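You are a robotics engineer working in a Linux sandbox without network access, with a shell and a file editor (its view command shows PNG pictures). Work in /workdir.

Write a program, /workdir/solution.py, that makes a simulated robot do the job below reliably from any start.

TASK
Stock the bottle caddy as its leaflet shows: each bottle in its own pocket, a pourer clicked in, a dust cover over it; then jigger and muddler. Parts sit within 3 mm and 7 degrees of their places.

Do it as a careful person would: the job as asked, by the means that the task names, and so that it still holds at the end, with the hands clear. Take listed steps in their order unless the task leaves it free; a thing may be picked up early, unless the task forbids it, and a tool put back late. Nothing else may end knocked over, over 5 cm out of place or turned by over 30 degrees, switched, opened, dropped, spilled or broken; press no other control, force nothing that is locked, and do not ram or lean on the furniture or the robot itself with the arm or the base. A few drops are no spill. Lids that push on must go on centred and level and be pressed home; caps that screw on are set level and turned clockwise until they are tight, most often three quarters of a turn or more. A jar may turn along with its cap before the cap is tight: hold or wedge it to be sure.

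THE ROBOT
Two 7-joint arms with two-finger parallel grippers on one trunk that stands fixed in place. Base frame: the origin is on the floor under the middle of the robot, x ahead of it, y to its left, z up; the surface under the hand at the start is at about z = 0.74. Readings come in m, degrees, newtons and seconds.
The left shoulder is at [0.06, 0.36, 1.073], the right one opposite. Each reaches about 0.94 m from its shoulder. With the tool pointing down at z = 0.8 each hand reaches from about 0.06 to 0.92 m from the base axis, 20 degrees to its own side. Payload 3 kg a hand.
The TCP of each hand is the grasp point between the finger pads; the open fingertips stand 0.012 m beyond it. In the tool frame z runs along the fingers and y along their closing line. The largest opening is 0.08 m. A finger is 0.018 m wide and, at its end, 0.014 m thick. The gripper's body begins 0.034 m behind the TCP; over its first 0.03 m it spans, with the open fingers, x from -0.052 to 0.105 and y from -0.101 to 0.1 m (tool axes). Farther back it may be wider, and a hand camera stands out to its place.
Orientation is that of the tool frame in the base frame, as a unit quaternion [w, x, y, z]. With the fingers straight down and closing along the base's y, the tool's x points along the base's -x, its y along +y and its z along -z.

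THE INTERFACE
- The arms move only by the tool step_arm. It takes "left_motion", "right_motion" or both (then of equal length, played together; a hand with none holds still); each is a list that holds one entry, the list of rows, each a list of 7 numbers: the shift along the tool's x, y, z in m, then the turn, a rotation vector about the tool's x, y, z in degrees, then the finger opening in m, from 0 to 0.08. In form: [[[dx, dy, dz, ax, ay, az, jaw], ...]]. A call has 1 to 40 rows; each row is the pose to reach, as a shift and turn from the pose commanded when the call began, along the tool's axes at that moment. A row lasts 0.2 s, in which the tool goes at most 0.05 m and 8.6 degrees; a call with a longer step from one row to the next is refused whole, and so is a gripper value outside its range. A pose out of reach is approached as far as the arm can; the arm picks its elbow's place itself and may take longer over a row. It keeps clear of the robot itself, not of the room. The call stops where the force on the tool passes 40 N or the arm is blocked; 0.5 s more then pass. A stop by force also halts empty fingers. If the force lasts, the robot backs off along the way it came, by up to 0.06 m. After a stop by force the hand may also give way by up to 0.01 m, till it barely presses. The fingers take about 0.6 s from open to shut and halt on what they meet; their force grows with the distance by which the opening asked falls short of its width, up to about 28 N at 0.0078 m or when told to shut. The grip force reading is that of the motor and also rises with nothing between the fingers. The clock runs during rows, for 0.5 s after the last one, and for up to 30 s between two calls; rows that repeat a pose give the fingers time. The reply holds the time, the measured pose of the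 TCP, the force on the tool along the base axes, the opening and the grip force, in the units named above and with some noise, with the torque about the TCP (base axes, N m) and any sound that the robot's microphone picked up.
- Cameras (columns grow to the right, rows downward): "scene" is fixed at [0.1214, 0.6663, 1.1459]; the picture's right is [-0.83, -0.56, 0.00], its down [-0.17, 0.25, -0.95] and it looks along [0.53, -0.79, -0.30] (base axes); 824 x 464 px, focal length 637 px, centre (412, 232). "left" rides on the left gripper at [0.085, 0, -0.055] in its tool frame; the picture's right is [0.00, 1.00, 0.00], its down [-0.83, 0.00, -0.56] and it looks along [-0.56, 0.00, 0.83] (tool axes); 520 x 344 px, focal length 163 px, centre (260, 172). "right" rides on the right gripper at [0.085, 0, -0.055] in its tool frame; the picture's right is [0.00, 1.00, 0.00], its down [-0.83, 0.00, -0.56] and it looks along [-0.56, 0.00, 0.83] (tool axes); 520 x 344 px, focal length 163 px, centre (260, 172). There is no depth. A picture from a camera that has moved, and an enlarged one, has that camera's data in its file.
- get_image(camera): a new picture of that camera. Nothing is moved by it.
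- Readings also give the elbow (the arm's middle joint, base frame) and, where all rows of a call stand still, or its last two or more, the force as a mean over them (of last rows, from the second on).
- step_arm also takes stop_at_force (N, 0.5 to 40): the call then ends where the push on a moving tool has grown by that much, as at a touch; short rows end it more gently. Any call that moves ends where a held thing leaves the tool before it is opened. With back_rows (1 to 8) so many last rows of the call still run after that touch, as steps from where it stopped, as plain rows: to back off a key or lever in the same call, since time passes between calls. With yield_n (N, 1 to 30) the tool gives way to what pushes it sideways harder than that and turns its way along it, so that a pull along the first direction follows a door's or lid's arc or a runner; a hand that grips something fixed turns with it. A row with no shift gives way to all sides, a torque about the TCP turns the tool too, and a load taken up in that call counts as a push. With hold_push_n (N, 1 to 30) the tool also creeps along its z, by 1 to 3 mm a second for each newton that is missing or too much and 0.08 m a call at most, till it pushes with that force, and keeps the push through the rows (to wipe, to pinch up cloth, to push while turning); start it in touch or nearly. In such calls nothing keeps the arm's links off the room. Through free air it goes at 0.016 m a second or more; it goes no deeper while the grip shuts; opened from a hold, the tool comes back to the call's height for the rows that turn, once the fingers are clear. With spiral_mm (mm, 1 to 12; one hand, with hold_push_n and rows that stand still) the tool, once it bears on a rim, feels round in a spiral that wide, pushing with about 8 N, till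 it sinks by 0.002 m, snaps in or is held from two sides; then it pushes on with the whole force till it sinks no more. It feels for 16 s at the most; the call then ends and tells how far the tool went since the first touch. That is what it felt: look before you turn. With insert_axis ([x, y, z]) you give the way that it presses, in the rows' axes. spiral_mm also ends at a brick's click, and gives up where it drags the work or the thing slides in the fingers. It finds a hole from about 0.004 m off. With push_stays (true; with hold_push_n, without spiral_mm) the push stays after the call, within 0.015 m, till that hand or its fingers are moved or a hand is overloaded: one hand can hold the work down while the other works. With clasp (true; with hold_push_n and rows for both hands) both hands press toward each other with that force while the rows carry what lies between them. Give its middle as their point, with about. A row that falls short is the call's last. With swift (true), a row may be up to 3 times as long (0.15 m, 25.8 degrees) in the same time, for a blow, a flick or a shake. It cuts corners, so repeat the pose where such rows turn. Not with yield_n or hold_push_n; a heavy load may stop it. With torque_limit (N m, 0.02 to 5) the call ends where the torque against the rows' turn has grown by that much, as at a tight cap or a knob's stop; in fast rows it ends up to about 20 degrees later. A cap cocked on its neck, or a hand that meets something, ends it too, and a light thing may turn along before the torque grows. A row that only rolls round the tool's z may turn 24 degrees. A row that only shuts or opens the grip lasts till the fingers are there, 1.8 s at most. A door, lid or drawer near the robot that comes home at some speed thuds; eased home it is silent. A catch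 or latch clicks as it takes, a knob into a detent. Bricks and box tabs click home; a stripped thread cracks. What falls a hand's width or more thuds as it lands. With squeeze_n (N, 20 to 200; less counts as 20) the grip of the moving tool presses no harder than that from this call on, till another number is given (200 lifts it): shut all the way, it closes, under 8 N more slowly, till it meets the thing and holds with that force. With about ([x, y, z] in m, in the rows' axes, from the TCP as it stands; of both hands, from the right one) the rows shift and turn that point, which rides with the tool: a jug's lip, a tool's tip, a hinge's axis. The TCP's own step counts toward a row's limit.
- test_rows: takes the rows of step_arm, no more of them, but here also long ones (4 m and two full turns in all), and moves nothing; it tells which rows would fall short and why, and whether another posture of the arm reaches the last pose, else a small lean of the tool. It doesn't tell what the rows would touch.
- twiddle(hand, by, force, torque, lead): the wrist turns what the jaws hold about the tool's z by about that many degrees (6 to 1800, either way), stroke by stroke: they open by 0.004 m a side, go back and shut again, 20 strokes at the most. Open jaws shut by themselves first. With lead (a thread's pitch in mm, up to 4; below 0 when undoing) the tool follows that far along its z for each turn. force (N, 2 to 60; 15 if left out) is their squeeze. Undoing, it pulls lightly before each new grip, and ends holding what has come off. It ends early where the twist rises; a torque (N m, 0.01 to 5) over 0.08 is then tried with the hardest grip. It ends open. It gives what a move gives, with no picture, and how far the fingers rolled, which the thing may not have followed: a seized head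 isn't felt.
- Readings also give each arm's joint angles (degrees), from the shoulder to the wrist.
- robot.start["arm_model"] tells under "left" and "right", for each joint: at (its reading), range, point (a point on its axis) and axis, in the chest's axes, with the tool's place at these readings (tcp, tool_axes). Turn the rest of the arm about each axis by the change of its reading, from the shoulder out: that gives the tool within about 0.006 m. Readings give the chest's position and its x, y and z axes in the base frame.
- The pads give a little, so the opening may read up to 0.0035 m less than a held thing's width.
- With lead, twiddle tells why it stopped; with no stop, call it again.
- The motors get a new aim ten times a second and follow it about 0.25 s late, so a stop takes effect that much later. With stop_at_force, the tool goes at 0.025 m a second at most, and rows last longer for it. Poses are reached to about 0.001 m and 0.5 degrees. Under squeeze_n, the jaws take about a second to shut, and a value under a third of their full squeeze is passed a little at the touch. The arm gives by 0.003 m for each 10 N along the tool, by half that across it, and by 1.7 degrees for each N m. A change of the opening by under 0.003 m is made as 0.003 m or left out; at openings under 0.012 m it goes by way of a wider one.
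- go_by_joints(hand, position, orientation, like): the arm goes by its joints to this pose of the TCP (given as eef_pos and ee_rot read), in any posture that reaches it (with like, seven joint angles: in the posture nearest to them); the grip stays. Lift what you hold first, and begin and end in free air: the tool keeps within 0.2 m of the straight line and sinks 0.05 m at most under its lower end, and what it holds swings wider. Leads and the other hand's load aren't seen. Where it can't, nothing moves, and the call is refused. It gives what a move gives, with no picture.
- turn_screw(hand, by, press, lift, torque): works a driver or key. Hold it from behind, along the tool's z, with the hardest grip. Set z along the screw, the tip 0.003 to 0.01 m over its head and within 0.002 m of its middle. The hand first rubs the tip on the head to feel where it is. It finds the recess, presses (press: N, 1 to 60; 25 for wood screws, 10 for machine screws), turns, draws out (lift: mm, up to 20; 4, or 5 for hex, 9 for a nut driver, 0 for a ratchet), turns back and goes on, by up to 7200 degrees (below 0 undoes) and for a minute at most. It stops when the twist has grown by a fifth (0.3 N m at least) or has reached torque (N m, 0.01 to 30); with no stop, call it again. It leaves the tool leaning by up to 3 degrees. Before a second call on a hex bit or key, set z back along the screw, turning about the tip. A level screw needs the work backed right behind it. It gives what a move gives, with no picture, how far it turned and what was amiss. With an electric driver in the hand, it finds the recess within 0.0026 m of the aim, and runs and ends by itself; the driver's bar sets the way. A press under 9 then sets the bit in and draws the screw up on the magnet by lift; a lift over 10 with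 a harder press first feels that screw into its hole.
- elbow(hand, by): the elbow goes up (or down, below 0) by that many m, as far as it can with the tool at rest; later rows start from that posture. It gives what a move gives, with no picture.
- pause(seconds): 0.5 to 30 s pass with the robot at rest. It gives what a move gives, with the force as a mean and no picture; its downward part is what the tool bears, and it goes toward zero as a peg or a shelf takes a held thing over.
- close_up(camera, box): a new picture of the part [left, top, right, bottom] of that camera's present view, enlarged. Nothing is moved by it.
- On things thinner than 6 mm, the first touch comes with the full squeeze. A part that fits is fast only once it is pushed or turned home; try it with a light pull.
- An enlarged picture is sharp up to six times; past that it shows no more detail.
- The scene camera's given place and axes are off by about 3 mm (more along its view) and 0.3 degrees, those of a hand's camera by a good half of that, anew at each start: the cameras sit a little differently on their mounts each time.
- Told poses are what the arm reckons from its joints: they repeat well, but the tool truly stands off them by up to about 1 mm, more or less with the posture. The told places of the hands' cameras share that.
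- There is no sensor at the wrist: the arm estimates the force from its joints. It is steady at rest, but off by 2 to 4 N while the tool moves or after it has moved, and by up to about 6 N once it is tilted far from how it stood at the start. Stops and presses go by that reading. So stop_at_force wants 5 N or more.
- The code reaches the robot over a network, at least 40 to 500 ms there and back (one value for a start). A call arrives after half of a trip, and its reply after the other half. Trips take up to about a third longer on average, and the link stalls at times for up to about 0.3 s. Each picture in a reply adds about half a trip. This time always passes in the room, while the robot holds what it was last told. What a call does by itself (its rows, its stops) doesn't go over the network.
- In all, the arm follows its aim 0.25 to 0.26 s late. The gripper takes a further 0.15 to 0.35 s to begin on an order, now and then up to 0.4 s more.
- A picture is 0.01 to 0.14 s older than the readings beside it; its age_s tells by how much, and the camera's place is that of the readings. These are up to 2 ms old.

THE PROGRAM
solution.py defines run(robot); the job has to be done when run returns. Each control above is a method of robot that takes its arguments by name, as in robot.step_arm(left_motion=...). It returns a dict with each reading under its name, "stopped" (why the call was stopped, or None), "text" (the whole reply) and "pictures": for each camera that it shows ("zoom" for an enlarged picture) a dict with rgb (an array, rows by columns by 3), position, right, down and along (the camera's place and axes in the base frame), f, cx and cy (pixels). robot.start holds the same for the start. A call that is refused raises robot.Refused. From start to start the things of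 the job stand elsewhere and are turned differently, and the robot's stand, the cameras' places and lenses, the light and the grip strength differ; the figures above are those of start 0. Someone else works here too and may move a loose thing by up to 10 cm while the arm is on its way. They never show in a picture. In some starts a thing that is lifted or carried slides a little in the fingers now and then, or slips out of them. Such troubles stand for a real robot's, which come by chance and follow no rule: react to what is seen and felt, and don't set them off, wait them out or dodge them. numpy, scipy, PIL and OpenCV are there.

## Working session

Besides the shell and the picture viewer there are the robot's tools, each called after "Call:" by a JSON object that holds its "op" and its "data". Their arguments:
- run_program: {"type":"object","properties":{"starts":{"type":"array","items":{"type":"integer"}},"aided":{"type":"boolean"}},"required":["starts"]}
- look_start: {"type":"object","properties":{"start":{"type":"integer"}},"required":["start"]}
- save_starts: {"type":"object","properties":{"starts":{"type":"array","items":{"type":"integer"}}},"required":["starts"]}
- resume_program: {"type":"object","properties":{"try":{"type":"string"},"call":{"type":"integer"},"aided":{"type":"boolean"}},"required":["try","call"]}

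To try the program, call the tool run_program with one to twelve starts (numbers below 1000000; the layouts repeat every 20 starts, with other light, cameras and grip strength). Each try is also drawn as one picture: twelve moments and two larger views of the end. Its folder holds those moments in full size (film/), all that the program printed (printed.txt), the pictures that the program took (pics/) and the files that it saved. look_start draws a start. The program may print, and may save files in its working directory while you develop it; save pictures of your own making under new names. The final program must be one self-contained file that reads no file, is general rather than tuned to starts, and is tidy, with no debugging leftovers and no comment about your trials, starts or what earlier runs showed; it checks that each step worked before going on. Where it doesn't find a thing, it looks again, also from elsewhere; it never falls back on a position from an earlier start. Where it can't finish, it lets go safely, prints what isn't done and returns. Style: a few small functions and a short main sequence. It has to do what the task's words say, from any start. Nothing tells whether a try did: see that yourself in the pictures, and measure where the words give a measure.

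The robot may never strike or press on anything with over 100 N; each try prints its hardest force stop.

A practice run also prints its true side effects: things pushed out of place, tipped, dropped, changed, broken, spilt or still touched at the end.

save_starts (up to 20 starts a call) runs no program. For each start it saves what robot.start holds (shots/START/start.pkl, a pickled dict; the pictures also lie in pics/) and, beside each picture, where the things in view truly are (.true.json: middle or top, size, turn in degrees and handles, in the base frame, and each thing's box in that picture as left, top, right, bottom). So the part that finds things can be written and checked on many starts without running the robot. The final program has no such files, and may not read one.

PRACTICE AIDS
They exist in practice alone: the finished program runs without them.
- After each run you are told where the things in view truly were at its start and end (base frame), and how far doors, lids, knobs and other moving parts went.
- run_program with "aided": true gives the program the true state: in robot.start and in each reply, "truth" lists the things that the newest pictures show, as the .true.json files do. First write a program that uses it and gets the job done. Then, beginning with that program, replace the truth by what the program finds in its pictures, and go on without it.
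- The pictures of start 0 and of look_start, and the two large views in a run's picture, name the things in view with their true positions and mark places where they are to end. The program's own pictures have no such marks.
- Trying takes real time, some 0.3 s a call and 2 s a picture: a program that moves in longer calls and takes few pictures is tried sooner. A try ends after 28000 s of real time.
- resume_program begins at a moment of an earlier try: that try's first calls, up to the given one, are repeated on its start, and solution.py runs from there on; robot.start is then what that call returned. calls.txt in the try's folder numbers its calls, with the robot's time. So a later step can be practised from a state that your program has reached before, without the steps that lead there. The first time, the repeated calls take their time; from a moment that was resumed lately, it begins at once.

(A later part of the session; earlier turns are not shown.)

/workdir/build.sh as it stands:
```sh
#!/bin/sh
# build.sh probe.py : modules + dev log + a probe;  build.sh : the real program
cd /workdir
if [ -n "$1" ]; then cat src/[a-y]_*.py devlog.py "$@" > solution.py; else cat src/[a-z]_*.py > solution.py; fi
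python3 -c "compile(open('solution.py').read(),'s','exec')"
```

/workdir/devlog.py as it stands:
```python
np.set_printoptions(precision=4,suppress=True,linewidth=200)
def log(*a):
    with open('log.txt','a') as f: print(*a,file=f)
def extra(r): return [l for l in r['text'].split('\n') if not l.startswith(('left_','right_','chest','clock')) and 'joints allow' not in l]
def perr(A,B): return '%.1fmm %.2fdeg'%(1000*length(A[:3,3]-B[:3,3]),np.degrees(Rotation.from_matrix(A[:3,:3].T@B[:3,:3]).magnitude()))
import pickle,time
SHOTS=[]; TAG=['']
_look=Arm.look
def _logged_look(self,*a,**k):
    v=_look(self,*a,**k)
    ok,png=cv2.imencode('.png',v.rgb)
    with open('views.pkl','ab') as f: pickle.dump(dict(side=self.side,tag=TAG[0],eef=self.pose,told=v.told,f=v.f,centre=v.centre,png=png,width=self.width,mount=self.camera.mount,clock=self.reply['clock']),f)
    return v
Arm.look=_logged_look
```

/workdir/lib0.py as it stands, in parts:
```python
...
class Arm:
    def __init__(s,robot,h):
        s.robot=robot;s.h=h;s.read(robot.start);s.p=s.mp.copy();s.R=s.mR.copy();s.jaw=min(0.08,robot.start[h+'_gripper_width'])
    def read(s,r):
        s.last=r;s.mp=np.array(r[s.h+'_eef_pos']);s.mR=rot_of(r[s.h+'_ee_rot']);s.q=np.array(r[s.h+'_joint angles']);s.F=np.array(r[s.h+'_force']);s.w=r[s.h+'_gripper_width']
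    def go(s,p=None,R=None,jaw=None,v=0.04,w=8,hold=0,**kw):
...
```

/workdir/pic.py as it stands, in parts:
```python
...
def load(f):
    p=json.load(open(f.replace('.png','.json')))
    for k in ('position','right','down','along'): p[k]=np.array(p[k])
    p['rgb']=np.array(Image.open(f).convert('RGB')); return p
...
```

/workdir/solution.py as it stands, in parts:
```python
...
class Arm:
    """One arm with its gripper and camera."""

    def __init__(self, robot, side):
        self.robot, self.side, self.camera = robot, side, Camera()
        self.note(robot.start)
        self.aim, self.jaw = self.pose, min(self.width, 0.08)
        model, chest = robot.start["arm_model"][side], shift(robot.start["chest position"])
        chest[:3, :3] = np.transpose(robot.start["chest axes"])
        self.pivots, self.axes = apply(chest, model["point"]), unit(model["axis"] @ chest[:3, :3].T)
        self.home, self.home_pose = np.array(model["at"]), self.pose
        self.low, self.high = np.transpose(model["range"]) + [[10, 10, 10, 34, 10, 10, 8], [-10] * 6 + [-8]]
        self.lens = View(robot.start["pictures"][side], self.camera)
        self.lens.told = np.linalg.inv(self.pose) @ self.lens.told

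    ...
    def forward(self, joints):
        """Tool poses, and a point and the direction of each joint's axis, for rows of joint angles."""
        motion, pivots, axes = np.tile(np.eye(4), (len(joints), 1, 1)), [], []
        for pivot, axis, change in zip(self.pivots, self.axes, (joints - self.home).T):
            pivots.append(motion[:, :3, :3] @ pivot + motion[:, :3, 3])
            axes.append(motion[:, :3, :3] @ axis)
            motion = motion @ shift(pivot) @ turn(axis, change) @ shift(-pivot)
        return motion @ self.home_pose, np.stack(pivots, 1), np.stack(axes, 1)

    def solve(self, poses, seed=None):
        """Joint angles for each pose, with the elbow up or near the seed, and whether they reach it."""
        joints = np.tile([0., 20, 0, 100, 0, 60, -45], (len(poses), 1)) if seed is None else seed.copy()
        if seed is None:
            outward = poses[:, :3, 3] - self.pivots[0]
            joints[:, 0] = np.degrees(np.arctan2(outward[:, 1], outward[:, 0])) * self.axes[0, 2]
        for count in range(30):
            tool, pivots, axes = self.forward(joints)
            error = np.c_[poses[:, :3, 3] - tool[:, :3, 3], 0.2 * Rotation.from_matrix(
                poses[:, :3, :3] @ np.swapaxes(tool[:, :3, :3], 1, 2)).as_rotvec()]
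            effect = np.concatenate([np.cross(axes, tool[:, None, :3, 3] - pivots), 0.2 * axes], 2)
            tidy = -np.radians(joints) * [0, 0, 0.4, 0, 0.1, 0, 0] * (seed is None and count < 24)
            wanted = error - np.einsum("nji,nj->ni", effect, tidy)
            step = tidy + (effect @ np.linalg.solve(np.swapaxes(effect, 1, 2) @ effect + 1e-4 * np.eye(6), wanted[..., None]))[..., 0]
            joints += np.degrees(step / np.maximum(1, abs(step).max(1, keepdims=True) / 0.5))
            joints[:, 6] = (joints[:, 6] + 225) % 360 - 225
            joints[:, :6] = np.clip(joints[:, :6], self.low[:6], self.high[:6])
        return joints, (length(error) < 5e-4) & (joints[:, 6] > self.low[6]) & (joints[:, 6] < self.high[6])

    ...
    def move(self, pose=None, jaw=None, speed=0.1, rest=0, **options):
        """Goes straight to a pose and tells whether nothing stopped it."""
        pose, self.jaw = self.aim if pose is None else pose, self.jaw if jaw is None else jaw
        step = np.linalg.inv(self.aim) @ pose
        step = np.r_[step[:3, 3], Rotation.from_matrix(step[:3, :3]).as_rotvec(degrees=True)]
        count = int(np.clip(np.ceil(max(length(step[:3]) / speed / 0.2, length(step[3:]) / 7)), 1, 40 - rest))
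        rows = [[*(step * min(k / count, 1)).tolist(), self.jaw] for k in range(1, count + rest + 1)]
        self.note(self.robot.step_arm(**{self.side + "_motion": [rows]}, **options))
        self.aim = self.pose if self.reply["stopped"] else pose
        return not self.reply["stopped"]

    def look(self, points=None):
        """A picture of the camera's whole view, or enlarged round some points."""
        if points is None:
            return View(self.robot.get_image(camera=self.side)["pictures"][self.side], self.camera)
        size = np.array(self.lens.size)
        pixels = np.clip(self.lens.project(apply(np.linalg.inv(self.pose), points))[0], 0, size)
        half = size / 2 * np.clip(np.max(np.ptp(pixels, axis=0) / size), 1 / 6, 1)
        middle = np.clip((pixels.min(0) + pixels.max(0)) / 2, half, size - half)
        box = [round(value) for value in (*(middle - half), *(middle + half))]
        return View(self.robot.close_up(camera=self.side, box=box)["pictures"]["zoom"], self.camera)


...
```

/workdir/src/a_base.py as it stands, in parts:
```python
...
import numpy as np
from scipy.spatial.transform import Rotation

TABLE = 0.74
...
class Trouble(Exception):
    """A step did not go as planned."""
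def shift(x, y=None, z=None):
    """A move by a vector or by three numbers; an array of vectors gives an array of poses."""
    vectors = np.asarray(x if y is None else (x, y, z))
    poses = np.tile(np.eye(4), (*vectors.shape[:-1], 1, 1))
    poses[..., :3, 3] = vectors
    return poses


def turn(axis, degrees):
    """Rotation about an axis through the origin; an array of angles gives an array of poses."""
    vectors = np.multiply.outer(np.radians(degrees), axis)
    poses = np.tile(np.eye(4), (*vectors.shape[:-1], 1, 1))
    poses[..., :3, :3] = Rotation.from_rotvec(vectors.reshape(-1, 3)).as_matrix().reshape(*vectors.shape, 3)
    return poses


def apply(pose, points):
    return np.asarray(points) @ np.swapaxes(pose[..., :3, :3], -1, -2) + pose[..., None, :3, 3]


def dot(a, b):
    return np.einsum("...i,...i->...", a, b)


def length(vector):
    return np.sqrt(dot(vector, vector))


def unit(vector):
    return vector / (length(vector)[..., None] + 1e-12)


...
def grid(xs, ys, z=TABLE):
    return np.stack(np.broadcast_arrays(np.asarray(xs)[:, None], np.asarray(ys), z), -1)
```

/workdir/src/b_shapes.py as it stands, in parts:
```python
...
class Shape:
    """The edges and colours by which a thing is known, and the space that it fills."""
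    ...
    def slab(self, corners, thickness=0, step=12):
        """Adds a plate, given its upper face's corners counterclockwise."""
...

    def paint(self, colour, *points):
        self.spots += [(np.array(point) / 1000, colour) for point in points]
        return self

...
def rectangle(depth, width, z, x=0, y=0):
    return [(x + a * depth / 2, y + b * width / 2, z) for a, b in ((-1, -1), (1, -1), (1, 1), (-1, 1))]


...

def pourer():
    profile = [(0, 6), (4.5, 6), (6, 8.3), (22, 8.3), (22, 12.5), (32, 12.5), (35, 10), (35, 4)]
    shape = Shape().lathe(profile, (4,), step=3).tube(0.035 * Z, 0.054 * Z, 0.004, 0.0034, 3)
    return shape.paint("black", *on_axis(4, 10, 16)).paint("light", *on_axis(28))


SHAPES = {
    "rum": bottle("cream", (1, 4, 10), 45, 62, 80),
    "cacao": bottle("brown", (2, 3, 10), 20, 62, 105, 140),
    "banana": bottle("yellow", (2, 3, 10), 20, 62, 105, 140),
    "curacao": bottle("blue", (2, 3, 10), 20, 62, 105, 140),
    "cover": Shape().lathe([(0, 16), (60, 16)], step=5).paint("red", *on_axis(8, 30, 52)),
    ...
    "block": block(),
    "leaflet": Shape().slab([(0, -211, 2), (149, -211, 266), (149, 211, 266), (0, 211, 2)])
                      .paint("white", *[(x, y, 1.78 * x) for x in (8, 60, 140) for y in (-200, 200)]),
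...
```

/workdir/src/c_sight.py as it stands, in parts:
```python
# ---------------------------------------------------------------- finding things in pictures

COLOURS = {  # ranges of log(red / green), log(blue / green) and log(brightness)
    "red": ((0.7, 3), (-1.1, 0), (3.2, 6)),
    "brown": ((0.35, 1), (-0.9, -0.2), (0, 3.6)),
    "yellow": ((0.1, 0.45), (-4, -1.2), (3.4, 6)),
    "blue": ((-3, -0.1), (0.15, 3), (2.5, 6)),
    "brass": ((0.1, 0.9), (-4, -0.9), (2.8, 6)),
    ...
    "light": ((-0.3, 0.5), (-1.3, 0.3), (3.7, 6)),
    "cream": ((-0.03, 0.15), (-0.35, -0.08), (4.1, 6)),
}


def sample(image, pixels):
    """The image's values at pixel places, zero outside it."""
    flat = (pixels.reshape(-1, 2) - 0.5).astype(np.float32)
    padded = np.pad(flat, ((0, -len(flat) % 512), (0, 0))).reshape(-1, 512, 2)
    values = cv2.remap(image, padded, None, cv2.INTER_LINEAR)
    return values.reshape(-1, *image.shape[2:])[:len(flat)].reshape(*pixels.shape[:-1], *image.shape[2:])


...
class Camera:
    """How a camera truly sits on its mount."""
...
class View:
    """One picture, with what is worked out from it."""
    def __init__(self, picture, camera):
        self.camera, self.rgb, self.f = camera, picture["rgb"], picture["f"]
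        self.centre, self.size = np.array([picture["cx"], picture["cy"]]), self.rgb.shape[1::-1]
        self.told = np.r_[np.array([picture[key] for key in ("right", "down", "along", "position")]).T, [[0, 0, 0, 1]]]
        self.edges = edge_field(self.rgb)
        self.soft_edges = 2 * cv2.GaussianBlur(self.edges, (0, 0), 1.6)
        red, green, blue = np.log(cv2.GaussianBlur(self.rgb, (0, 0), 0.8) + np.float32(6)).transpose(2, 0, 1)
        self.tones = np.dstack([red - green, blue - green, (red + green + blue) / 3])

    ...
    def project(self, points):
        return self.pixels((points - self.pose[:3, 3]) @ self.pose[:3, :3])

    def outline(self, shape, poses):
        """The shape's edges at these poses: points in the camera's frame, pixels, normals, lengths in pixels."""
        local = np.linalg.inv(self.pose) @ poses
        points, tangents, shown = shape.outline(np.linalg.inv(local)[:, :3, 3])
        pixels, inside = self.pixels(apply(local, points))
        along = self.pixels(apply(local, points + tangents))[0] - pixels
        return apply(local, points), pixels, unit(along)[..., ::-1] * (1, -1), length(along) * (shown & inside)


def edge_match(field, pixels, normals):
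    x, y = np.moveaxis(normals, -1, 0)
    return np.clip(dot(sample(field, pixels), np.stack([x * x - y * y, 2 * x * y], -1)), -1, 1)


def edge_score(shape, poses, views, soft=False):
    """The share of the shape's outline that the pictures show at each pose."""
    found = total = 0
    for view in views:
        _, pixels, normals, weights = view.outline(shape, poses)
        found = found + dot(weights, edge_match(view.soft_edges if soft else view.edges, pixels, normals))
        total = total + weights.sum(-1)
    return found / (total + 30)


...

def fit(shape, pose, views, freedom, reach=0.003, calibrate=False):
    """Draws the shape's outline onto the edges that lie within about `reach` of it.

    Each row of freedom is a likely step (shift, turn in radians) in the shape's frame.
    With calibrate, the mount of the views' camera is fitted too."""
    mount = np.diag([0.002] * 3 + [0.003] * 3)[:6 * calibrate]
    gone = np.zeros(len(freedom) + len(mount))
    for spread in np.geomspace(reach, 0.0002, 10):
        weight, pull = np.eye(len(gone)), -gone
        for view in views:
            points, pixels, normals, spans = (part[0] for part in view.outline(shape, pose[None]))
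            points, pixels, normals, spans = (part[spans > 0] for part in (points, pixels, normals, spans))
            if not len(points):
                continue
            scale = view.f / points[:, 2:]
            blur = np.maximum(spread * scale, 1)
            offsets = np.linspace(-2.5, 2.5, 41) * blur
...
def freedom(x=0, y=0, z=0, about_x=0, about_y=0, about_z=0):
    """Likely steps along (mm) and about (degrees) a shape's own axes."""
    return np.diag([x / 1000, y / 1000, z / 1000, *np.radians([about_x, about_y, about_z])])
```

```bash
cd /workdir
python3 - <<'E'
s=open('src/b_shapes.py').read()
s=s.replace('''    def paint(self, colour, *points):''','''    def cloud(self):
        return np.concatenate(self.solids)

    def paint(self, colour, *points):''')
s=s.replace('''def pourer():''','''def leaflet():
    shape = Shape().slab([(0, -211, 2), (149, -211, 266), (149, 211, 266), (0, 211, 2)])
    shape.solids = [np.array(rectangle(10, 422, min(1.78 * x + 9, 266), x)) / 1000 for x in range(5, 200, 10)]
    return shape.paint("white", *[(x, y, 1.78 * x) for x in (8, 60, 140) for y in (-200, 200)])


def table():
    """The front right corner of the table; walls stand along its right side and its back."""
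    shape = Shape().slab(rectangle(543, 900, 0, 271.5, 450), step=10)
    shape.edges = shape.edges[(shape.edges[:, :2] < (0.54, 0.89)).all(1)]
    shape.solids = [np.array(corners) / 1000 for corners in (rectangle(2000, 300, 2000, 0, -168),
                                                             rectangle(300, 3000, 2000, 700, 1000))]
    return shape.paint("any", (250, 250, 0))


def pourer():''')
s=s[:s.index('    "leaflet": Shape()')]+'''    "leaflet": leaflet(),
    "table": table(),
}

'''
open('src/b_shapes.py','w').write(s)

s=open('src/c_sight.py').read()
s=s.replace('''    "cream": ((-0.03, 0.15), (-0.35, -0.08), (4.1, 6)),
''','''    "cream": ((-0.03, 0.15), (-0.35, -0.08), (4.1, 6)),
    "any": ((-9, 9), (-9, 9), (0, 9)),
''')
a=s.index('def edge_score('); b=s.index('def fit(')
s=s[:a]+'''def edge_evidence(view, shape, poses):
    _, pixels, normals, spans = view.outline(shape, poses)
    return dot(spans, edge_match(view.soft_edges, pixels, normals)) / 30, spans.sum(-1) / 30


def colour_evidence(view, shape, poses):
    pixels, inside = view.project(apply(poses, np.array([point for point, _ in shape.spots])))
    tones = sample(view.tones, pixels)
    excess = (tones - np.clip(tones, *np.transpose([COLOURS[name] for _, name in shape.spots], (2, 0, 1)))) / (0.07, 0.12, 0.2)
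    return dot(inside, np.exp(-dot(excess, excess))), inside.sum(-1)


def agreement(evidence, shape, poses, views):
    """The share of the shape's outline or colours that the pictures bear out at each pose."""
    tally, cloud = np.zeros((2, len(poses))), shape.cloud()
    middles, radius = apply(poses, cloud.mean(0)[None])[:, 0], length(cloud - cloud.mean(0)).max()
    for view in views:
        near = np.flatnonzero(view.takes_in(middles, radius))
        for start in range(0, len(near), 1000):
            part = near[start:start + 1000]
            tally[:, part] += evidence(view, shape, poses[part])
    return tally[0] / (tally[1] + 1)


def score(shape, pose, views):
    edges, colours = (agreement(evidence, shape, pose[None], views)[0] for evidence in (edge_evidence, colour_evidence))
    return edges * np.sqrt(colours)


def search(shape, poses, views, free, count=1, apart=0.025, keep=3000):
    """The best matches of a shape near the given poses, best first: score and fitted pose."""
    poses = poses.reshape(-1, 4, 4)
    colours = agreement(colour_evidence, shape, poses, views)
    best = np.argsort(-colours)[:keep]
    poses, found = poses[best], []
    values = agreement(edge_evidence, shape, poses, views) * np.sqrt(colours[best])
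    middles = apply(poses, shape.cloud().mean(0)[None])[:, 0]
    while len(found) < count + 2 and values.max() > 0:
        best = np.argmax(values)
        pose = fit(shape, poses[best], views, free)
        found.append((score(shape, pose, views), pose))
        values[length(middles - middles[best]) < apart] = 0
    return sorted(found, key=lambda match: -match[0])[:count]


'''+s[b:]
s=s.replace('''    def outline(self, shape, poses):
        """The shape's edges at these''','''    def takes_in(self, middles, radius):
        """Whether any of a ball round each of these points is in the picture."""
        local, half = (middles - self.pose[:3, 3]) @ self.pose[:3, :3], np.divide(self.size, 2)
        return (abs(self.pixels(local)[0] - half) < half + self.f * radius / np.maximum(local[:, 2:], 0.01)).all(1)

    def outline(self, shape, poses):
        """The shape's edges at these''')
s=s.replace('''    gone = np.zeros(len(freedom) + len(mount))
''','''    gone = np.zeros(len(freedom) + len(mount))
    views = [view for view in views if view.outline(shape, pose[None])[3].any()] or views[:1]
''')
open('src/c_sight.py','w').write(s)
E
cat > src/e_arm.py <<'E'

# ---------------------------------------------------------------- the arms

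DOWN = turn(Y, 180)
PARKS = {"left": shift(0.35, 0.45, 1.15) @ DOWN, "right": shift(0.3, -0.36, 1.15) @ DOWN}


def box(low, high):
    """Points on the faces of a box (corners in mm)."""
    points = np.stack(np.meshgrid(*[np.linspace(a, b, int((b - a) / 10) + 2) for a, b in zip(low, high)]), -1).reshape(-1, 3)
    return points[((points == low) | (points == high)).any(1)] / 1000


PALM = np.r_[box((-20, -92, -47), (20, 92, -34)), box((-20, -101, -125), (20, 101, -45)), box((-34, -60, -125), (34, 60, -60)),
             box((34, -6, -91), (72, 6, -58)), box((70, -15, -70), (100, 15, -40))]
FINGER = np.r_[box((-9, 0, -12), (9, 14, 12)), box((-10, 0, -34), (10, 22, -16))]


def hand(jaw):
    """Points on the hand, in the tool's frame."""
    return np.r_[PALM, FINGER + jaw / 2 * Y, -(FINGER + jaw / 2 * Y) * (1, 1, -1)]


class Arm:
    """One arm with its gripper and camera."""

    def __init__(self, robot, side):
        self.robot, self.side, self.camera = robot, side, Camera()
        self.note(robot.start)
        self.aim, self.jaw = self.pose, min(self.width, 0.08)
        self.load, self.hold = None, None  # the thing in the fingers, and its pose in the tool's frame
        model, chest = robot.start["arm_model"][side], shift(robot.start["chest position"])
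        chest[:3, :3] = np.transpose(robot.start["chest axes"])
        self.pivots, self.axes = apply(chest, model["point"]), unit(model["axis"] @ chest[:3, :3].T)
        self.home, self.home_pose = np.array(model["at"]), self.pose
        self.low, self.high = np.transpose(model["range"]) + [[10, 10, 10, 34, 10, 10, 8], [-10] * 6 + [-8]]
        self.lens = View(robot.start["pictures"][side], self.camera)
        self.lens.told = np.linalg.inv(self.pose) @ self.lens.told

    def note(self, reply, still=False):
        self.reply, self.still, self.joints = reply, still, np.array(reply[self.side + "_joint angles"])
        self.width, self.force = reply[self.side + "_gripper_width"], np.array(reply[self.side + "_force"])
        self.pose = shift(reply[self.side + "_eef_pos"])
        self.pose[:3, :3] = Rotation.from_quat(np.roll(reply[self.side + "_ee_rot"], -1)).as_matrix()

    def forward(self, joints):
        """Tool poses, and a point and the direction of each joint's axis, for rows of joint angles."""
        motion, pivots, axes = np.tile(np.eye(4), (len(joints), 1, 1)), [], []
        for pivot, axis, change in zip(self.pivots, self.axes, (joints - self.home).T):
            pivots.append(motion[:, :3, :3] @ pivot + motion[:, :3, 3])
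            axes.append(motion[:, :3, :3] @ axis)
            motion = motion @ shift(pivot) @ turn(axis, change) @ shift(-pivot)
        return motion @ self.home_pose, np.stack(pivots, 1), np.stack(axes, 1)

    def links(self, joints):
        """Points on the forearm and wrist, for rows of joint angles."""
        tool, pivots, _ = self.forward(joints)
        chain = np.concatenate([pivots[:, 3:5], apply(tool, np.outer((-0.25, -0.15), Z))], 1)
        shares = np.linspace(0, 1, 6)[:, None, None, None]
        spine = np.concatenate(chain[:, :-1] * shares + chain[:, 1:] * (1 - shares), 1)
        ball = 0.06 * unit(np.array(list(itertools.product((-1, 0, 1), (-1, 0, 1), (-1, 0)))))
        return (spine[:, :, None] + ball).reshape(len(joints), spine.shape[1] * len(ball), 3)

    def solve(self, poses, seed=None):
        """Joint angles for each pose, with the elbow up or near the seed, and whether they reach it."""
        joints = np.zeros((len(poses), 7)) + ([0, 20, 0, 100, 0, 60, -45] if seed is None else seed)
        if seed is None:
            outward = poses[:, :3, 3] - self.pivots[0]
            joints[:, 0] = np.degrees(np.arctan2(outward[:, 1], outward[:, 0])) * self.axes[0, 2]
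        for count in range(30):
            tool, pivots, axes = self.forward(joints)
            error = np.c_[poses[:, :3, 3] - tool[:, :3, 3], 0.2 * Rotation.from_matrix(
                poses[:, :3, :3] @ np.swapaxes(tool[:, :3, :3], 1, 2)).as_rotvec()]
            effect = np.concatenate([np.cross(axes, tool[:, None, :3, 3] - pivots), 0.2 * axes], 2)
            tidy = -np.radians(joints) * [0, 0, 0.4, 0, 0.1, 0, 0] * (seed is None and count < 24)
            wanted = error - np.einsum("nji,nj->ni", effect, tidy)
            step = tidy + (effect @ np.linalg.solve(np.swapaxes(effect, 1, 2) @ effect + 1e-4 * np.eye(6), wanted[..., None]))[..., 0]
            joints += np.degrees(step / np.maximum(1, abs(step).max(1, keepdims=True) / 0.5))
            joints[:, :6] = np.clip(joints[:, :6], self.low[:6], self.high[:6])
            if seed is None:
                joints[:, 6] = (joints[:, 6] + 225) % 360 - 225
            elif abs(step).max() < 1e-4:
                break
        return joints, (length(error) < 5e-4) & (joints[:, 6] > self.low[6]) & (joints[:, 6] < self.high[6])

    def strain(self, joints):
        """Grows from 0 as joints come near their limits."""
        return (np.clip(1 - np.minimum(joints - self.low, self.high - joints) / 25, 0, 1) ** 2).sum(-1)

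    def swing(self, pose, joints):
        """Goes to a pose by the joints and tells whether nothing stopped it."""
        quaternion = np.roll(Rotation.from_matrix(pose[:3, :3]).as_quat(), 1)
        self.note(self.robot.go_by_joints(hand=self.side, position=pose[:3, 3].tolist(),
                                          orientation=quaternion.tolist(), like=joints.tolist()))
        self.aim = self.pose if self.reply["stopped"] else pose
        return not self.reply["stopped"]

    def move(self, pose=None, jaw=None, speed=0.1, rest=0, **options):
        """Goes straight to a pose and tells whether nothing stopped it."""
        pose, self.jaw = self.aim if pose is None else pose, self.jaw if jaw is None else jaw
        step = np.linalg.inv(self.aim) @ pose
        step = np.r_[step[:3, 3], Rotation.from_matrix(step[:3, :3]).as_rotvec(degrees=True)]
        count = int(np.clip(np.ceil(max(length(step[:3]) / speed / 0.2, length(step[3:]) / 7)), 1, 40 - rest))
        rows = [[*(step * min(k / count, 1)).tolist(), self.jaw] for k in range(1, count + rest + 1)]
        self.note(self.robot.step_arm(**{self.side + "_motion": [rows]}, **options))
        self.aim = self.pose if self.reply["stopped"] else pose
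        return not self.reply["stopped"]

    def look(self, points=None):
        """A picture of the camera's whole view, or enlarged round some points."""
        if not self.still:
            self.note(self.robot.pause(seconds=0.5), still=True)
        if points is None:
            picture = self.robot.get_image(camera=self.side)["pictures"][self.side]
        else:
            size = np.array(self.lens.size)
            pixels = np.clip(self.lens.project(apply(np.linalg.inv(self.pose), points))[0], 0, size)
            half = size / 2 * np.clip(np.max((np.ptp(pixels, axis=0) + 8) / size), 1 / 6, 1)
            middle = np.clip((pixels.min(0) + pixels.max(0)) / 2, half, size - half)
            corners = [round(value) for value in (*(middle - half), *(middle + half))]
            picture = self.robot.close_up(camera=self.side, box=corners)["pictures"]["zoom"]
        return View({**picture, "position": (self.pose @ self.lens.told)[:3, 3]}, self.camera)

    def sees(self, point):
        """Whether a point lies in the part of the picture that the fingers leave free."""
        pixel, inside = self.lens.project(apply(np.linalg.inv(self.pose), [point])[0])
        return inside and pixel[1] < 0.6 * self.lens.size[1]

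E
cat > src/f_space.py <<'E'

# ---------------------------------------------------------------- free space and travel

class Thing:
    def __init__(self, kind, pose):
        self.kind, self.shape, self.pose = kind, SHAPES[kind], pose
        self.stocked = False

    def cloud(self):
        return apply(self.pose, self.shape.cloud())


class Space:
    """Maps of the height up to which the things fill the room, grown by several margins."""
    CELL, CORNER, SIZE, MARGINS = 0.002, np.array([-0.2, -0.9]), np.array([750, 900]), (0.002, 0.006, 0.012, 0.02)

    def __init__(self, things):
        heights = np.zeros(self.SIZE[::-1], np.float32)
        solids = [apply(thing.pose, solid) for thing in things for solid in thing.shape.solids]
        for solid in sorted(solids, key=lambda solid: solid[:, 2].max()):
            cv2.fillConvexPoly(heights, cv2.convexHull(self.cells(solid)), solid[:, 2].max())
        discs = [cv2.getStructuringElement(cv2.MORPH_ELLIPSE, (2 * round(margin / self.CELL) + 1,) * 2) for margin in self.MARGINS]
        self.levels = np.dstack([np.maximum(cv2.dilate(heights, disc) + margin - self.MARGINS[0], TABLE)
                                 for disc, margin in zip(discs, self.MARGINS)])

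    def cells(self, points):
        return np.round((points[..., :2] - self.CORNER) / self.CELL).astype(np.int32)

    def heights(self, points):
        cells = np.clip(self.cells(points), 0, self.SIZE - 1)
        return self.levels[cells[..., 1], cells[..., 0]]

    def intrusions(self, points):
        """How many of each set of points lie within each margin of something."""
        return (self.heights(points) > points[..., 2:]).sum(-2)


def rate(arm, space, poses, jaw, rise=0.1):
    """The cost of each tool pose, infinite where the arm can't come straight down to it, and its joint angles."""
    close = np.concatenate([space.intrusions(apply(part, hand(jaw))) for part in np.array_split(poses, len(poses) // 300 + 1)])
    costs, joints, free = np.full(len(poses), np.inf), np.zeros((len(poses), 7)), close[:, 0] == 0
    if free.any():
        low, reached = arm.solve(poses[free])
        high, raised = arm.solve(shift(rise * Z) @ poses[free], low)
        close = close[free] + space.intrusions(arm.links(low))
        cost = np.sqrt(close).mean(1) + arm.strain(low) + arm.strain(high)
        costs[free], joints[free] = np.where(reached & raised & (close[:, 0] == 0), cost, np.inf), low
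    return costs, joints


def routes(arm, wall, pose, joints):
    """Ways to a pose, the lowest first: straight up and off the wall, across by the joints, and in again."""
    lowest = max(arm.aim[2, 3], pose[2, 3])
    for vias, height in itertools.product(([], [PARKS[arm.side]]), np.arange(lowest, max(lowest + 0.01, 1.25), 0.03)):
        tops = [shift(0, 0, height - end[2, 3]) @ end for end in (arm.aim, pose)]
        gates = [shift(0, max(0, wall + 0.14 - top[1, 3]), 0) @ top for top in tops]
        stops = np.array([tops[0], gates[0], *vias, gates[1], tops[1]])
        seeds = [arm.joints] * 2 + [arm.solve(via[None])[0][0] for via in vias] + [joints] * 2
        postures, reached = arm.solve(stops, np.array(seeds))
        if reached[2:].all():
            yield stops, postures


def travel(bench, arm, pose, joints):
    """Brings the tool to a pose in free air, clear of all that is known to stand on the table."""
    space = bench.space(arm.load)
    cloud = np.r_[hand(arm.width), apply(arm.hold, arm.load.shape.cloud())] if arm.load else hand(arm.width)
    for stops, postures in routes(arm, bench.wall, pose, joints):
        path = np.concatenate([np.linspace(a, b, 3 + int(abs(b - a).max() / 1.5)) for a, b in zip(postures, postures[1:])])
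        close = space.intrusions(np.concatenate([apply(arm.forward(path)[0], cloud), arm.links(path)], 1))
        by_wall = arm.forward(path)[0][:, 1, 3] < bench.wall + 0.135
        if not np.where(by_wall, close[:, 0], close[:, -1]).any():
            break
    else:
        raise Trouble(f"no free way for the {arm.side} arm")
    for k, stop in enumerate([*stops, pose]):
        if 2 <= k < len(stops) - 1:
            arrived = arm.swing(stop, postures[k])
        else:
            arrived = np.allclose(stop, arm.aim, atol=1e-4) or arm.move(stop)
        if not arrived:
            raise Trouble(f"the {arm.side} arm was stopped on its way: {arm.reply['stopped']}")


def go(bench, arm, poses):
    """Goes to the first of these poses that the arm can take, and tells whether there was one."""
    costs, joints = rate(arm, bench.space(arm.load), poses, 0.08, rise=0)
    if np.isfinite(costs).any():
        first = np.argmax(np.isfinite(costs))
        travel(bench, arm, poses[first], joints[first])
    return np.isfinite(costs).any()


def park(bench, arm):
    if not np.allclose(arm.aim, PARKS[arm.side]):
        go(bench, arm, PARKS[arm.side][None])

E
cat > src/g_survey.py <<'E'

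# ---------------------------------------------------------------- the survey of the table

STOCK = {"cover": 4, "banana": 1, "curacao": 1, "cacao": 1, "jigger": 1, "muddler": 1, "pourer": 4, "rum": 1}
OVERVIEWS = {"right": shift(0.45, -0.25, 1.2) @ DOWN, "left": shift(0.45, 0.25, 1.2) @ DOWN}
STATIONS = {  # where the hands take pictures: offset from the caddy, and turn about the vertical
    "right": [(-0.14, -0.26, 0.3, 0), (0, -0.26, 0.3, 0), (-0.14, -0.05, 0.32, 0),
              (-0.05, 0, 0.23, -75), (-0.05, 0, 0.23, 75), (-0.05, -0.05, 0.23, 150)],
    "left": [(-0.14, 0.3, 0.32, 0), (0, 0.3, 0.32, 0), (-0.14, 0.1, 0.32, 0), (-0.1, 0.12, 0.23, -75), (-0.1, 0.12, 0.23, 75)],
}


class Bench:
    """The robot's arms and all that they know to be on the table."""

    def __init__(self, robot):
        self.arms, self.things = [Arm(robot, side) for side in STATIONS], []
        self.random = np.random.default_rng(0)

    def all(self, kind):
        return [thing for thing in self.things if thing.kind == kind]

    def one(self, kind):
        if not self.all(kind):
            raise Trouble(f"the {kind} is not to be seen")
        return self.all(kind)[0]

    def space(self, *without):
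        return Space([thing for thing in self.things if thing not in without])

    @property
    def wall(self):
        return self.one("table").pose[1, 3] - 0.02 if self.all("table") else -1


def find_fixtures(bench, kind, views, places, turns, count=1, **options):
    """Finds the large things of a kind anew."""
    found = search(SHAPES[kind], shift(places.reshape(-1, 1, 3)) @ turn(Z, turns), views, freedom(4, 4, about_z=2), count, **options)
    bench.things = [thing for thing in bench.things if thing.kind != kind]
    bench.things += [Thing(kind, pose) for value, pose in found if value > 0.1]


def find_room(bench, views):
    x, y = bench.one("caddy").pose[:2, 3]
    find_fixtures(bench, "table", views, grid(x + np.arange(-0.36, -0.1, 0.004), y + np.arange(-0.6, -0.25, 0.004)), [0], keep=9000)


def overview(bench):
    """Finds the caddy, the leaflets and the table's corner from high up."""
    views = []
    for arm in bench.arms:
        go(bench, arm, shift(bench.random.uniform(-0.02, 0.02, (5, 3))) @ OVERVIEWS[arm.side])
        views.append(arm.look())
    find_fixtures(bench, "caddy", views, grid(np.arange(0.35, 1, 0.005), np.arange(-0.45, 0.3, 0.005)), np.arange(-15, 16, 3), keep=500)
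    x, y = bench.one("caddy").pose[:2, 3]
    find_fixtures(bench, "leaflet", views, grid(x + np.arange(0, 0.25, 0.005), y + np.arange(-0.2, 1, 0.005)),
                  np.arange(-8, 9, 2), 2, apart=0.4)
    find_room(bench, views)


def tour(bench, arm, calibrate):
    """Enlarged pictures of the table from several sides; those of the caddy tell how the camera sits."""
    caddy, views, of_caddy = bench.one("caddy"), [], []
    origin = shift(caddy.pose[:3, 3])
    tiles = [apply(origin, np.array(rectangle(250, 330, 20, x, y)) / 1000) for x in (-160, 80) for y in (-290, 0, 290)]
    for *offset, yaw in STATIONS[arm.side][:None if calibrate else 3]:
        station = origin @ shift(offset + bench.random.uniform(-0.01, 0.01, 3)) @ turn(Z, yaw) @ DOWN
        if go(bench, arm, shift(np.outer(np.arange(0, 0.4, 0.05), PARKS[arm.side][:3, 3] - station[:3, 3])) @ station):
            views += [arm.look(tile) for tile in tiles if arm.sees(tile.mean(0)) and length(tile.mean(0) - arm.pose[:3, 3]) < 0.44]
            if abs(offset[1]) < 0.2:
                of_caddy.append(arm.look(caddy.cloud()))
    park(bench, arm)
    if of_caddy:
        caddy.pose = fit(caddy.shape, caddy.pose, of_caddy, freedom(4, 4, about_z=2), 0.006, calibrate)
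    return views

E
cat > probe.py <<'E'
def run(robot):
    bench=Bench(robot)
    t0=time.time()
    TAG[0]='over'; overview(bench)
    log([(t.kind,t.pose[:2,3].round(3).tolist()) for t in bench.things],time.time()-t0)
    park(bench,bench.arms[1])
    for arm in bench.arms:
        TAG[0]='tour'; V=tour(bench,arm,True)
        log(arm.side,len(V),bench.one('caddy').pose[:2,3],arm.camera.mount[:3,3]*1000,arm.reply['clock'],time.time()-t0)
    pickle.dump(([(t.kind,t.pose) for t in bench.things],{a.side:a.camera.mount for a in bench.arms}),open('bench.pkl','wb'))
E
./build.sh probe.py
```

```text
(no output)
```

Call:
{"op": "run_program", "data": {"starts": [61,74]}}

```text
start 61: the program ran to its end; ended at 84 s after 87 calls; force stops 0; side effects: none; picture: runs/013_start61/film.png
truly, at the start (base frame, m): bottle caddy middle [0.792, -0.16, 0.765], turned -90.0 degrees; white rum bottle middle [0.925, 0.165, 0.82], turned -104.0 degrees; dust cover middle [0.662, -0.06, 0.77], turned 165.0 degrees; cacao liqueur bottle middle [0.724, 0.059, 0.82], turned -50.0 degrees; dust cover middle [0.677, -0.147, 0.77], turned 56.0 degrees; banana liqueur bottle middle [0.595, 0.128, 0.82], turned -84.0 degrees; dust cover middle [0.627, -0.413, 0.77], turned 4.0 degrees; blue curacao bottle middle [0.62, 0.054, 0.82], turned 180.0 degrees; dust cover middle [0.598, -0.16, 0.77], turned -88.0 degrees; brass jigger middle [0.611, -0.326, 0.777], turned 26.0 degrees; beech muddler middle [0.851, -0.435, 0.817], turned -88.0 degrees; pourer middle [0.872, -0.529, 0.752], turned 85.0 degrees; pourer middle [0.664, -0.501, 0.752], turned -56.0 degrees; pourer middle [0.942, -0.412, 0.752], turned -158.0 degrees; pourer middle [0.684, -0.289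, 0.752], turned -109.0 degrees; pourer drying block middle [0.791, -0.437, 0.76], turned -88.0 degrees
truly, at the end (base frame, m): bottle caddy middle [0.792, -0.16, 0.765], turned -90.0 degrees; white rum bottle middle [0.925, 0.165, 0.82], turned -104.0 degrees; dust cover middle [0.662, -0.06, 0.77], turned 165.0 degrees; cacao liqueur bottle middle [0.724, 0.059, 0.82], turned -50.0 degrees; dust cover middle [0.677, -0.147, 0.77], turned 56.0 degrees; banana liqueur bottle middle [0.595, 0.128, 0.82], turned -84.0 degrees; dust cover middle [0.627, -0.413, 0.77], turned 4.0 degrees; blue curacao bottle middle [0.62, 0.054, 0.82], turned 180.0 degrees; dust cover middle [0.598, -0.16, 0.77], turned -88.0 degrees; brass jigger middle [0.611, -0.326, 0.777], turned 26.0 degrees; beech muddler middle [0.851, -0.435, 0.817], turned -88.0 degrees; pourer middle [0.872, -0.529, 0.752], turned 85.0 degrees; pourer middle [0.664, -0.501, 0.752], turned -56.0 degrees; pourer middle [0.942, -0.412, 0.752], turned -158.0 degrees; pourer middle [0.684, -0.289, 0.752], turned -109.0 degrees

start 74: the program crashed; ended at 7 s after 5 calls; force stops 1, the hardest at 46 N; side effects: none; picture: runs/013_start74/film.png
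truly, at the start (base frame, m): bottle caddy middle [0.492, -0.26, 0.765], turned -90.0 degrees; white rum bottle middle [0.504, 0.056, 0.82], turned -60.0 degrees; dust cover middle [0.325, -0.209, 0.77], turned 120.0 degrees; cacao liqueur bottle middle [0.365, -0.052, 0.82], turned -16.0 degrees; dust cover middle [0.363, -0.144, 0.77], turned -22.0 degrees; banana liqueur bottle middle [0.67, 0.02, 0.82], turned 101.0 degrees; dust cover middle [0.36, -0.366, 0.77], turned -50.0 degrees; blue curacao bottle middle [0.342, 0.096, 0.82], turned -162.0 degrees; dust cover middle [0.37, -0.269, 0.77], turned -95.0 degrees; brass jigger middle [0.45, -0.034, 0.777], turned 146.0 degrees; beech muddler middle [0.597, -0.554, 0.817], turned -88.0 degrees; pourer middle [0.552, -0.449, 0.753], turned -102.0 degrees; pourer middle [0.394, -0.62, 0.752], turned -112.0 degrees; pourer middle [0.657, -0.581, 0.752], turned 124.0 degrees; pourer middle [0.571, -0.645, 0.752], turned 38.0 degrees; pourer drying block middle [0.537, -0.556, 0.76], turned -88.0 degrees
truly, at the end (base frame, m): bottle caddy middle [0.492, -0.26, 0.765], turned -90.0 degrees; white rum bottle middle [0.504, 0.056, 0.82], turned -60.0 degrees; dust cover middle [0.325, -0.209, 0.77], turned 120.0 degrees; cacao liqueur bottle middle [0.365, -0.052, 0.82], turned -16.0 degrees; dust cover middle [0.363, -0.144, 0.77], turned -22.0 degrees; banana liqueur bottle middle [0.67, 0.02, 0.82], turned 101.0 degrees; dust cover middle [0.36, -0.366, 0.77], turned -50.0 degrees; blue curacao bottle middle [0.342, 0.096, 0.82], turned -162.0 degrees; dust cover middle [0.37, -0.269, 0.77], turned -95.0 degrees; brass jigger middle [0.45, -0.034, 0.777], turned 146.0 degrees; beech muddler middle [0.597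, -0.554, 0.817], turned -88.0 degrees; pourer middle [0.552, -0.449, 0.753], turned -102.0 degrees; pourer middle [0.394, -0.62, 0.752], turned -112.0 degrees; pourer middle [0.657, -0.581, 0.752], turned 124.0 degrees; pourer middle [0.571, -0.645, 0.752], turned 38.0 degrees; caddy leaflet middle [0.7, -0.271, 0.873], turned -90.0 degrees
Traceback (most recent call last):
  File "solution.py", line 714, in run
    TAG[0]='over'; overview(bench)
                   ~~~~~~~~^^^^^^^
  File "solution.py", line 672, in overview
    go(bench, arm, shift(bench.random.uniform(-0.02, 0.02, (5, 3))) @ OVERVIEWS[arm.side])
    ~~^^^^^^^^^^^^^^^^^^^^^^^^^^^^^^^^^^^^^^^^^^^^^^^^^^^^^^^^^^^^^^^^^^^^^^^^^^^^^^^^^^^^
  File "solution.py", line 613, in go
    travel(bench, arm, poses[first], joints[first])
    ~~~~~~^^^^^^^^^^^^^^^^^^^^^^^^^^^^^^^^^^^^^^^^^
  File "solution.py", line 605, in travel
    raise Trouble(f"the {arm.side} arm was stopped on its way: {arm.reply['stopped']}")
<run_path>.Trouble: the left arm was stopped on its way: stopped in row 9 (left hand): the force on the tool passed its limit at 46 N (the readings are from after the stop) (hand on the other arm); the commanded pose is now the measured one
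```

```bash
cd /workdir && cat runs/013_start61/log.txt; head -c 1500 runs/013_start74/calls.txt; python3 - <<'E'
import pickle
for s in range(20):
    r=pickle.load(open(f'/workdir/shots/{s}/start.pkl','rb')); print(r['left_eef_pos'],r['right_eef_pos'],end=' | ')
s=open('/workdir/src/f_space.py').read()
a=s.index('def routes('); b=s.index('def go(')
s=s[:a]+'''def routes(arm, wall, pose, joints):
    """Ways to a pose, the lowest first: straight up and off the wall, across by the joints, and in again."""
    heights = np.arange(min(arm.aim[2, 3], pose[2, 3], 1.2), 1.25, 0.03)
    for vias, height in itertools.product(([], [PARKS[arm.side]]), heights):
        tops = [shift(0, 0, max(0, height - end[2, 3])) @ end for end in (arm.aim, pose)]
        gates = [shift(0, max(0, wall + 0.14 - top[1, 3]), 0) @ top for top in tops]
        stops = np.array([tops[0], gates[0], *vias, gates[1], tops[1]])
        seeds = [arm.joints] * 2 + [arm.solve(via[None])[0][0] for via in vias] + [joints] * 2
        postures, reached = arm.solve(stops, np.array(seeds))
        if reached[2:].all():
            yield stops, postures


def travel(bench, arm, pose, joints):
    """Brings the tool to a pose in free air, clear of the other arm and of all that is known on the table."""
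    space, other = bench.space(arm.load), next(other for other in bench.arms if other is not arm)
    neighbour = KDTree(other.body(other.joints[None])[0])
    for stops, postures in routes(arm, bench.wall, pose, joints):
        path = np.concatenate([np.linspace(a, b, 3 + int(abs(b - a).max() / 1.5)) for a, b in zip(postures, postures[1:])])
        points = arm.body(path)
        close, gaps = space.intrusions(points), neighbour.query(points[:, ::5], distance_upper_bound=0.05)[0].min(1)
        by_wall = arm.forward(path)[0][:, 1, 3] < bench.wall + 0.135
        if not np.where(by_wall, close[:, 0], close[:, -1]).any() and gaps.min() >= min(0.04, gaps[0] - 0.005):
            break
    else:
        raise Trouble(f"no free way for the {arm.side} arm")
    for k, stop in enumerate([*stops, pose]):
        if 2 <= k < len(stops) - 1:
            arrived = arm.swing(stop, postures[k])
        else:
            arrived = np.allclose(stop, arm.aim, atol=1e-4) or arm.move(stop)
        if not arrived:
            raise Trouble(f"the {arm.side} arm was stopped on its way: {arm.reply['stopped']}")


'''+s[b:]
open('/workdir/src/f_space.py','w').write(s)
s=open('/workdir/src/e_arm.py').read()
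s=s.replace('''    def solve(self, poses''','''    def body(self, joints):
        """Points on the forearm, the hand and its load, for rows of joint angles."""
        load = apply(self.hold, self.load.shape.cloud()) if self.load else np.zeros((0, 3))
        return np.concatenate([self.links(joints), apply(self.forward(joints)[0], np.r_[hand(self.width), load])], 1)

    def solve(self, poses''')
open('/workdir/src/e_arm.py','w').write(s)
s=open('/workdir/src/a_base.py').read()
s=s.replace('from scipy.spatial.transform','from scipy.spatial import KDTree\nfrom scipy.spatial.transform')
open('/workdir/src/a_base.py','w').write(s)
s=open('/workdir/src/g_survey.py').read()
s=s.replace('''    for arm in bench.arms:
        go(bench, arm, shift(bench.random''','''    for arm in reversed(bench.arms):
        go(bench, arm, shift(bench.random''')
open('/workdir/src/g_survey.py','w').write(s)
E
./build.sh probe.py
```

```text
[('caddy', [0.792, -0.163]), ('leaflet', [0.897, 0.555]), ('leaflet', [0.896, -0.152]), ('table', [0.552, -0.581])] 7.217632532119751
right 17 [ 0.7916 -0.1592] [ 3.6448 -0.5436 -3.9023] 51.5 33.881303787231445
left 16 [ 0.7932 -0.16  ] [0.3516 1.5208 0.9225] 84.1 57.67908763885498
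1 2.0 s step_arm
2 3.8 s go_by_joints
3 4.9 s pause
4 5.0 s get_image
5 7.3 s step_arm
[0.4087, 0.038, 1.0673] [0.5171, -0.4509, 0.9903] | [0.6832, 0.0163, 0.9922] [0.4473, -0.3746, 0.9861] | [0.4779, 0.0834, 1.0313] [0.5838, -0.3635, 1.0372] | [0.5557, 0.1618, 1.0355] [0.6208, -0.3063, 1.0757] | [0.506, 0.1832, 1.0823] [0.5536, -0.3417, 1.001] | [0.4072, 0.0525, 1.0697] [0.3951, -0.3725, 0.9949] | [0.5971, 0.2198, 1.0247] [0.4731, -0.2134, 1.066] | [0.4388, 0.5407, 1.0836] [0.4107, -0.4171, 1.0735] | [0.4836, 0.0399, 1.0423] [0.4504, -0.3414, 0.9843] | [0.5528, 0.0147, 1.0127] [0.49, -0.4792, 1.0116] | [0.6317, 0.1644, 1.0635] [0.4163, -0.3171, 0.9965] | [0.4973, 0.1286, 1.0728] [0.5452, -0.3225, 1.0533] | [0.5576, 0.1444, 1.0913] [0.4595, -0.276, 1.0577] | [0.4076, 0.0456, 1.0497] [0.4648, -0.2855, 1.0131] | [0.4073, -0.0524, 1.0656] [0.352, -0.5377, 1.0307] | [0.4847, 0.0205, 1.0457] [0.4045, -0.3213, 1.0462] | [0.5802, 0.1143, 0.9838] [0.47, -0.3176, 1.087] | [0.5542, -0.0338, 1.087] [0.3841, -0.4035, 1.0002] | [0.5078, 0.1655, 1.0538] [0.4307, -0.2934, 1.0411] | [0.4826, 0.0489, 1.0422] [0.4571, -0.3209, 1.0471] | 
```

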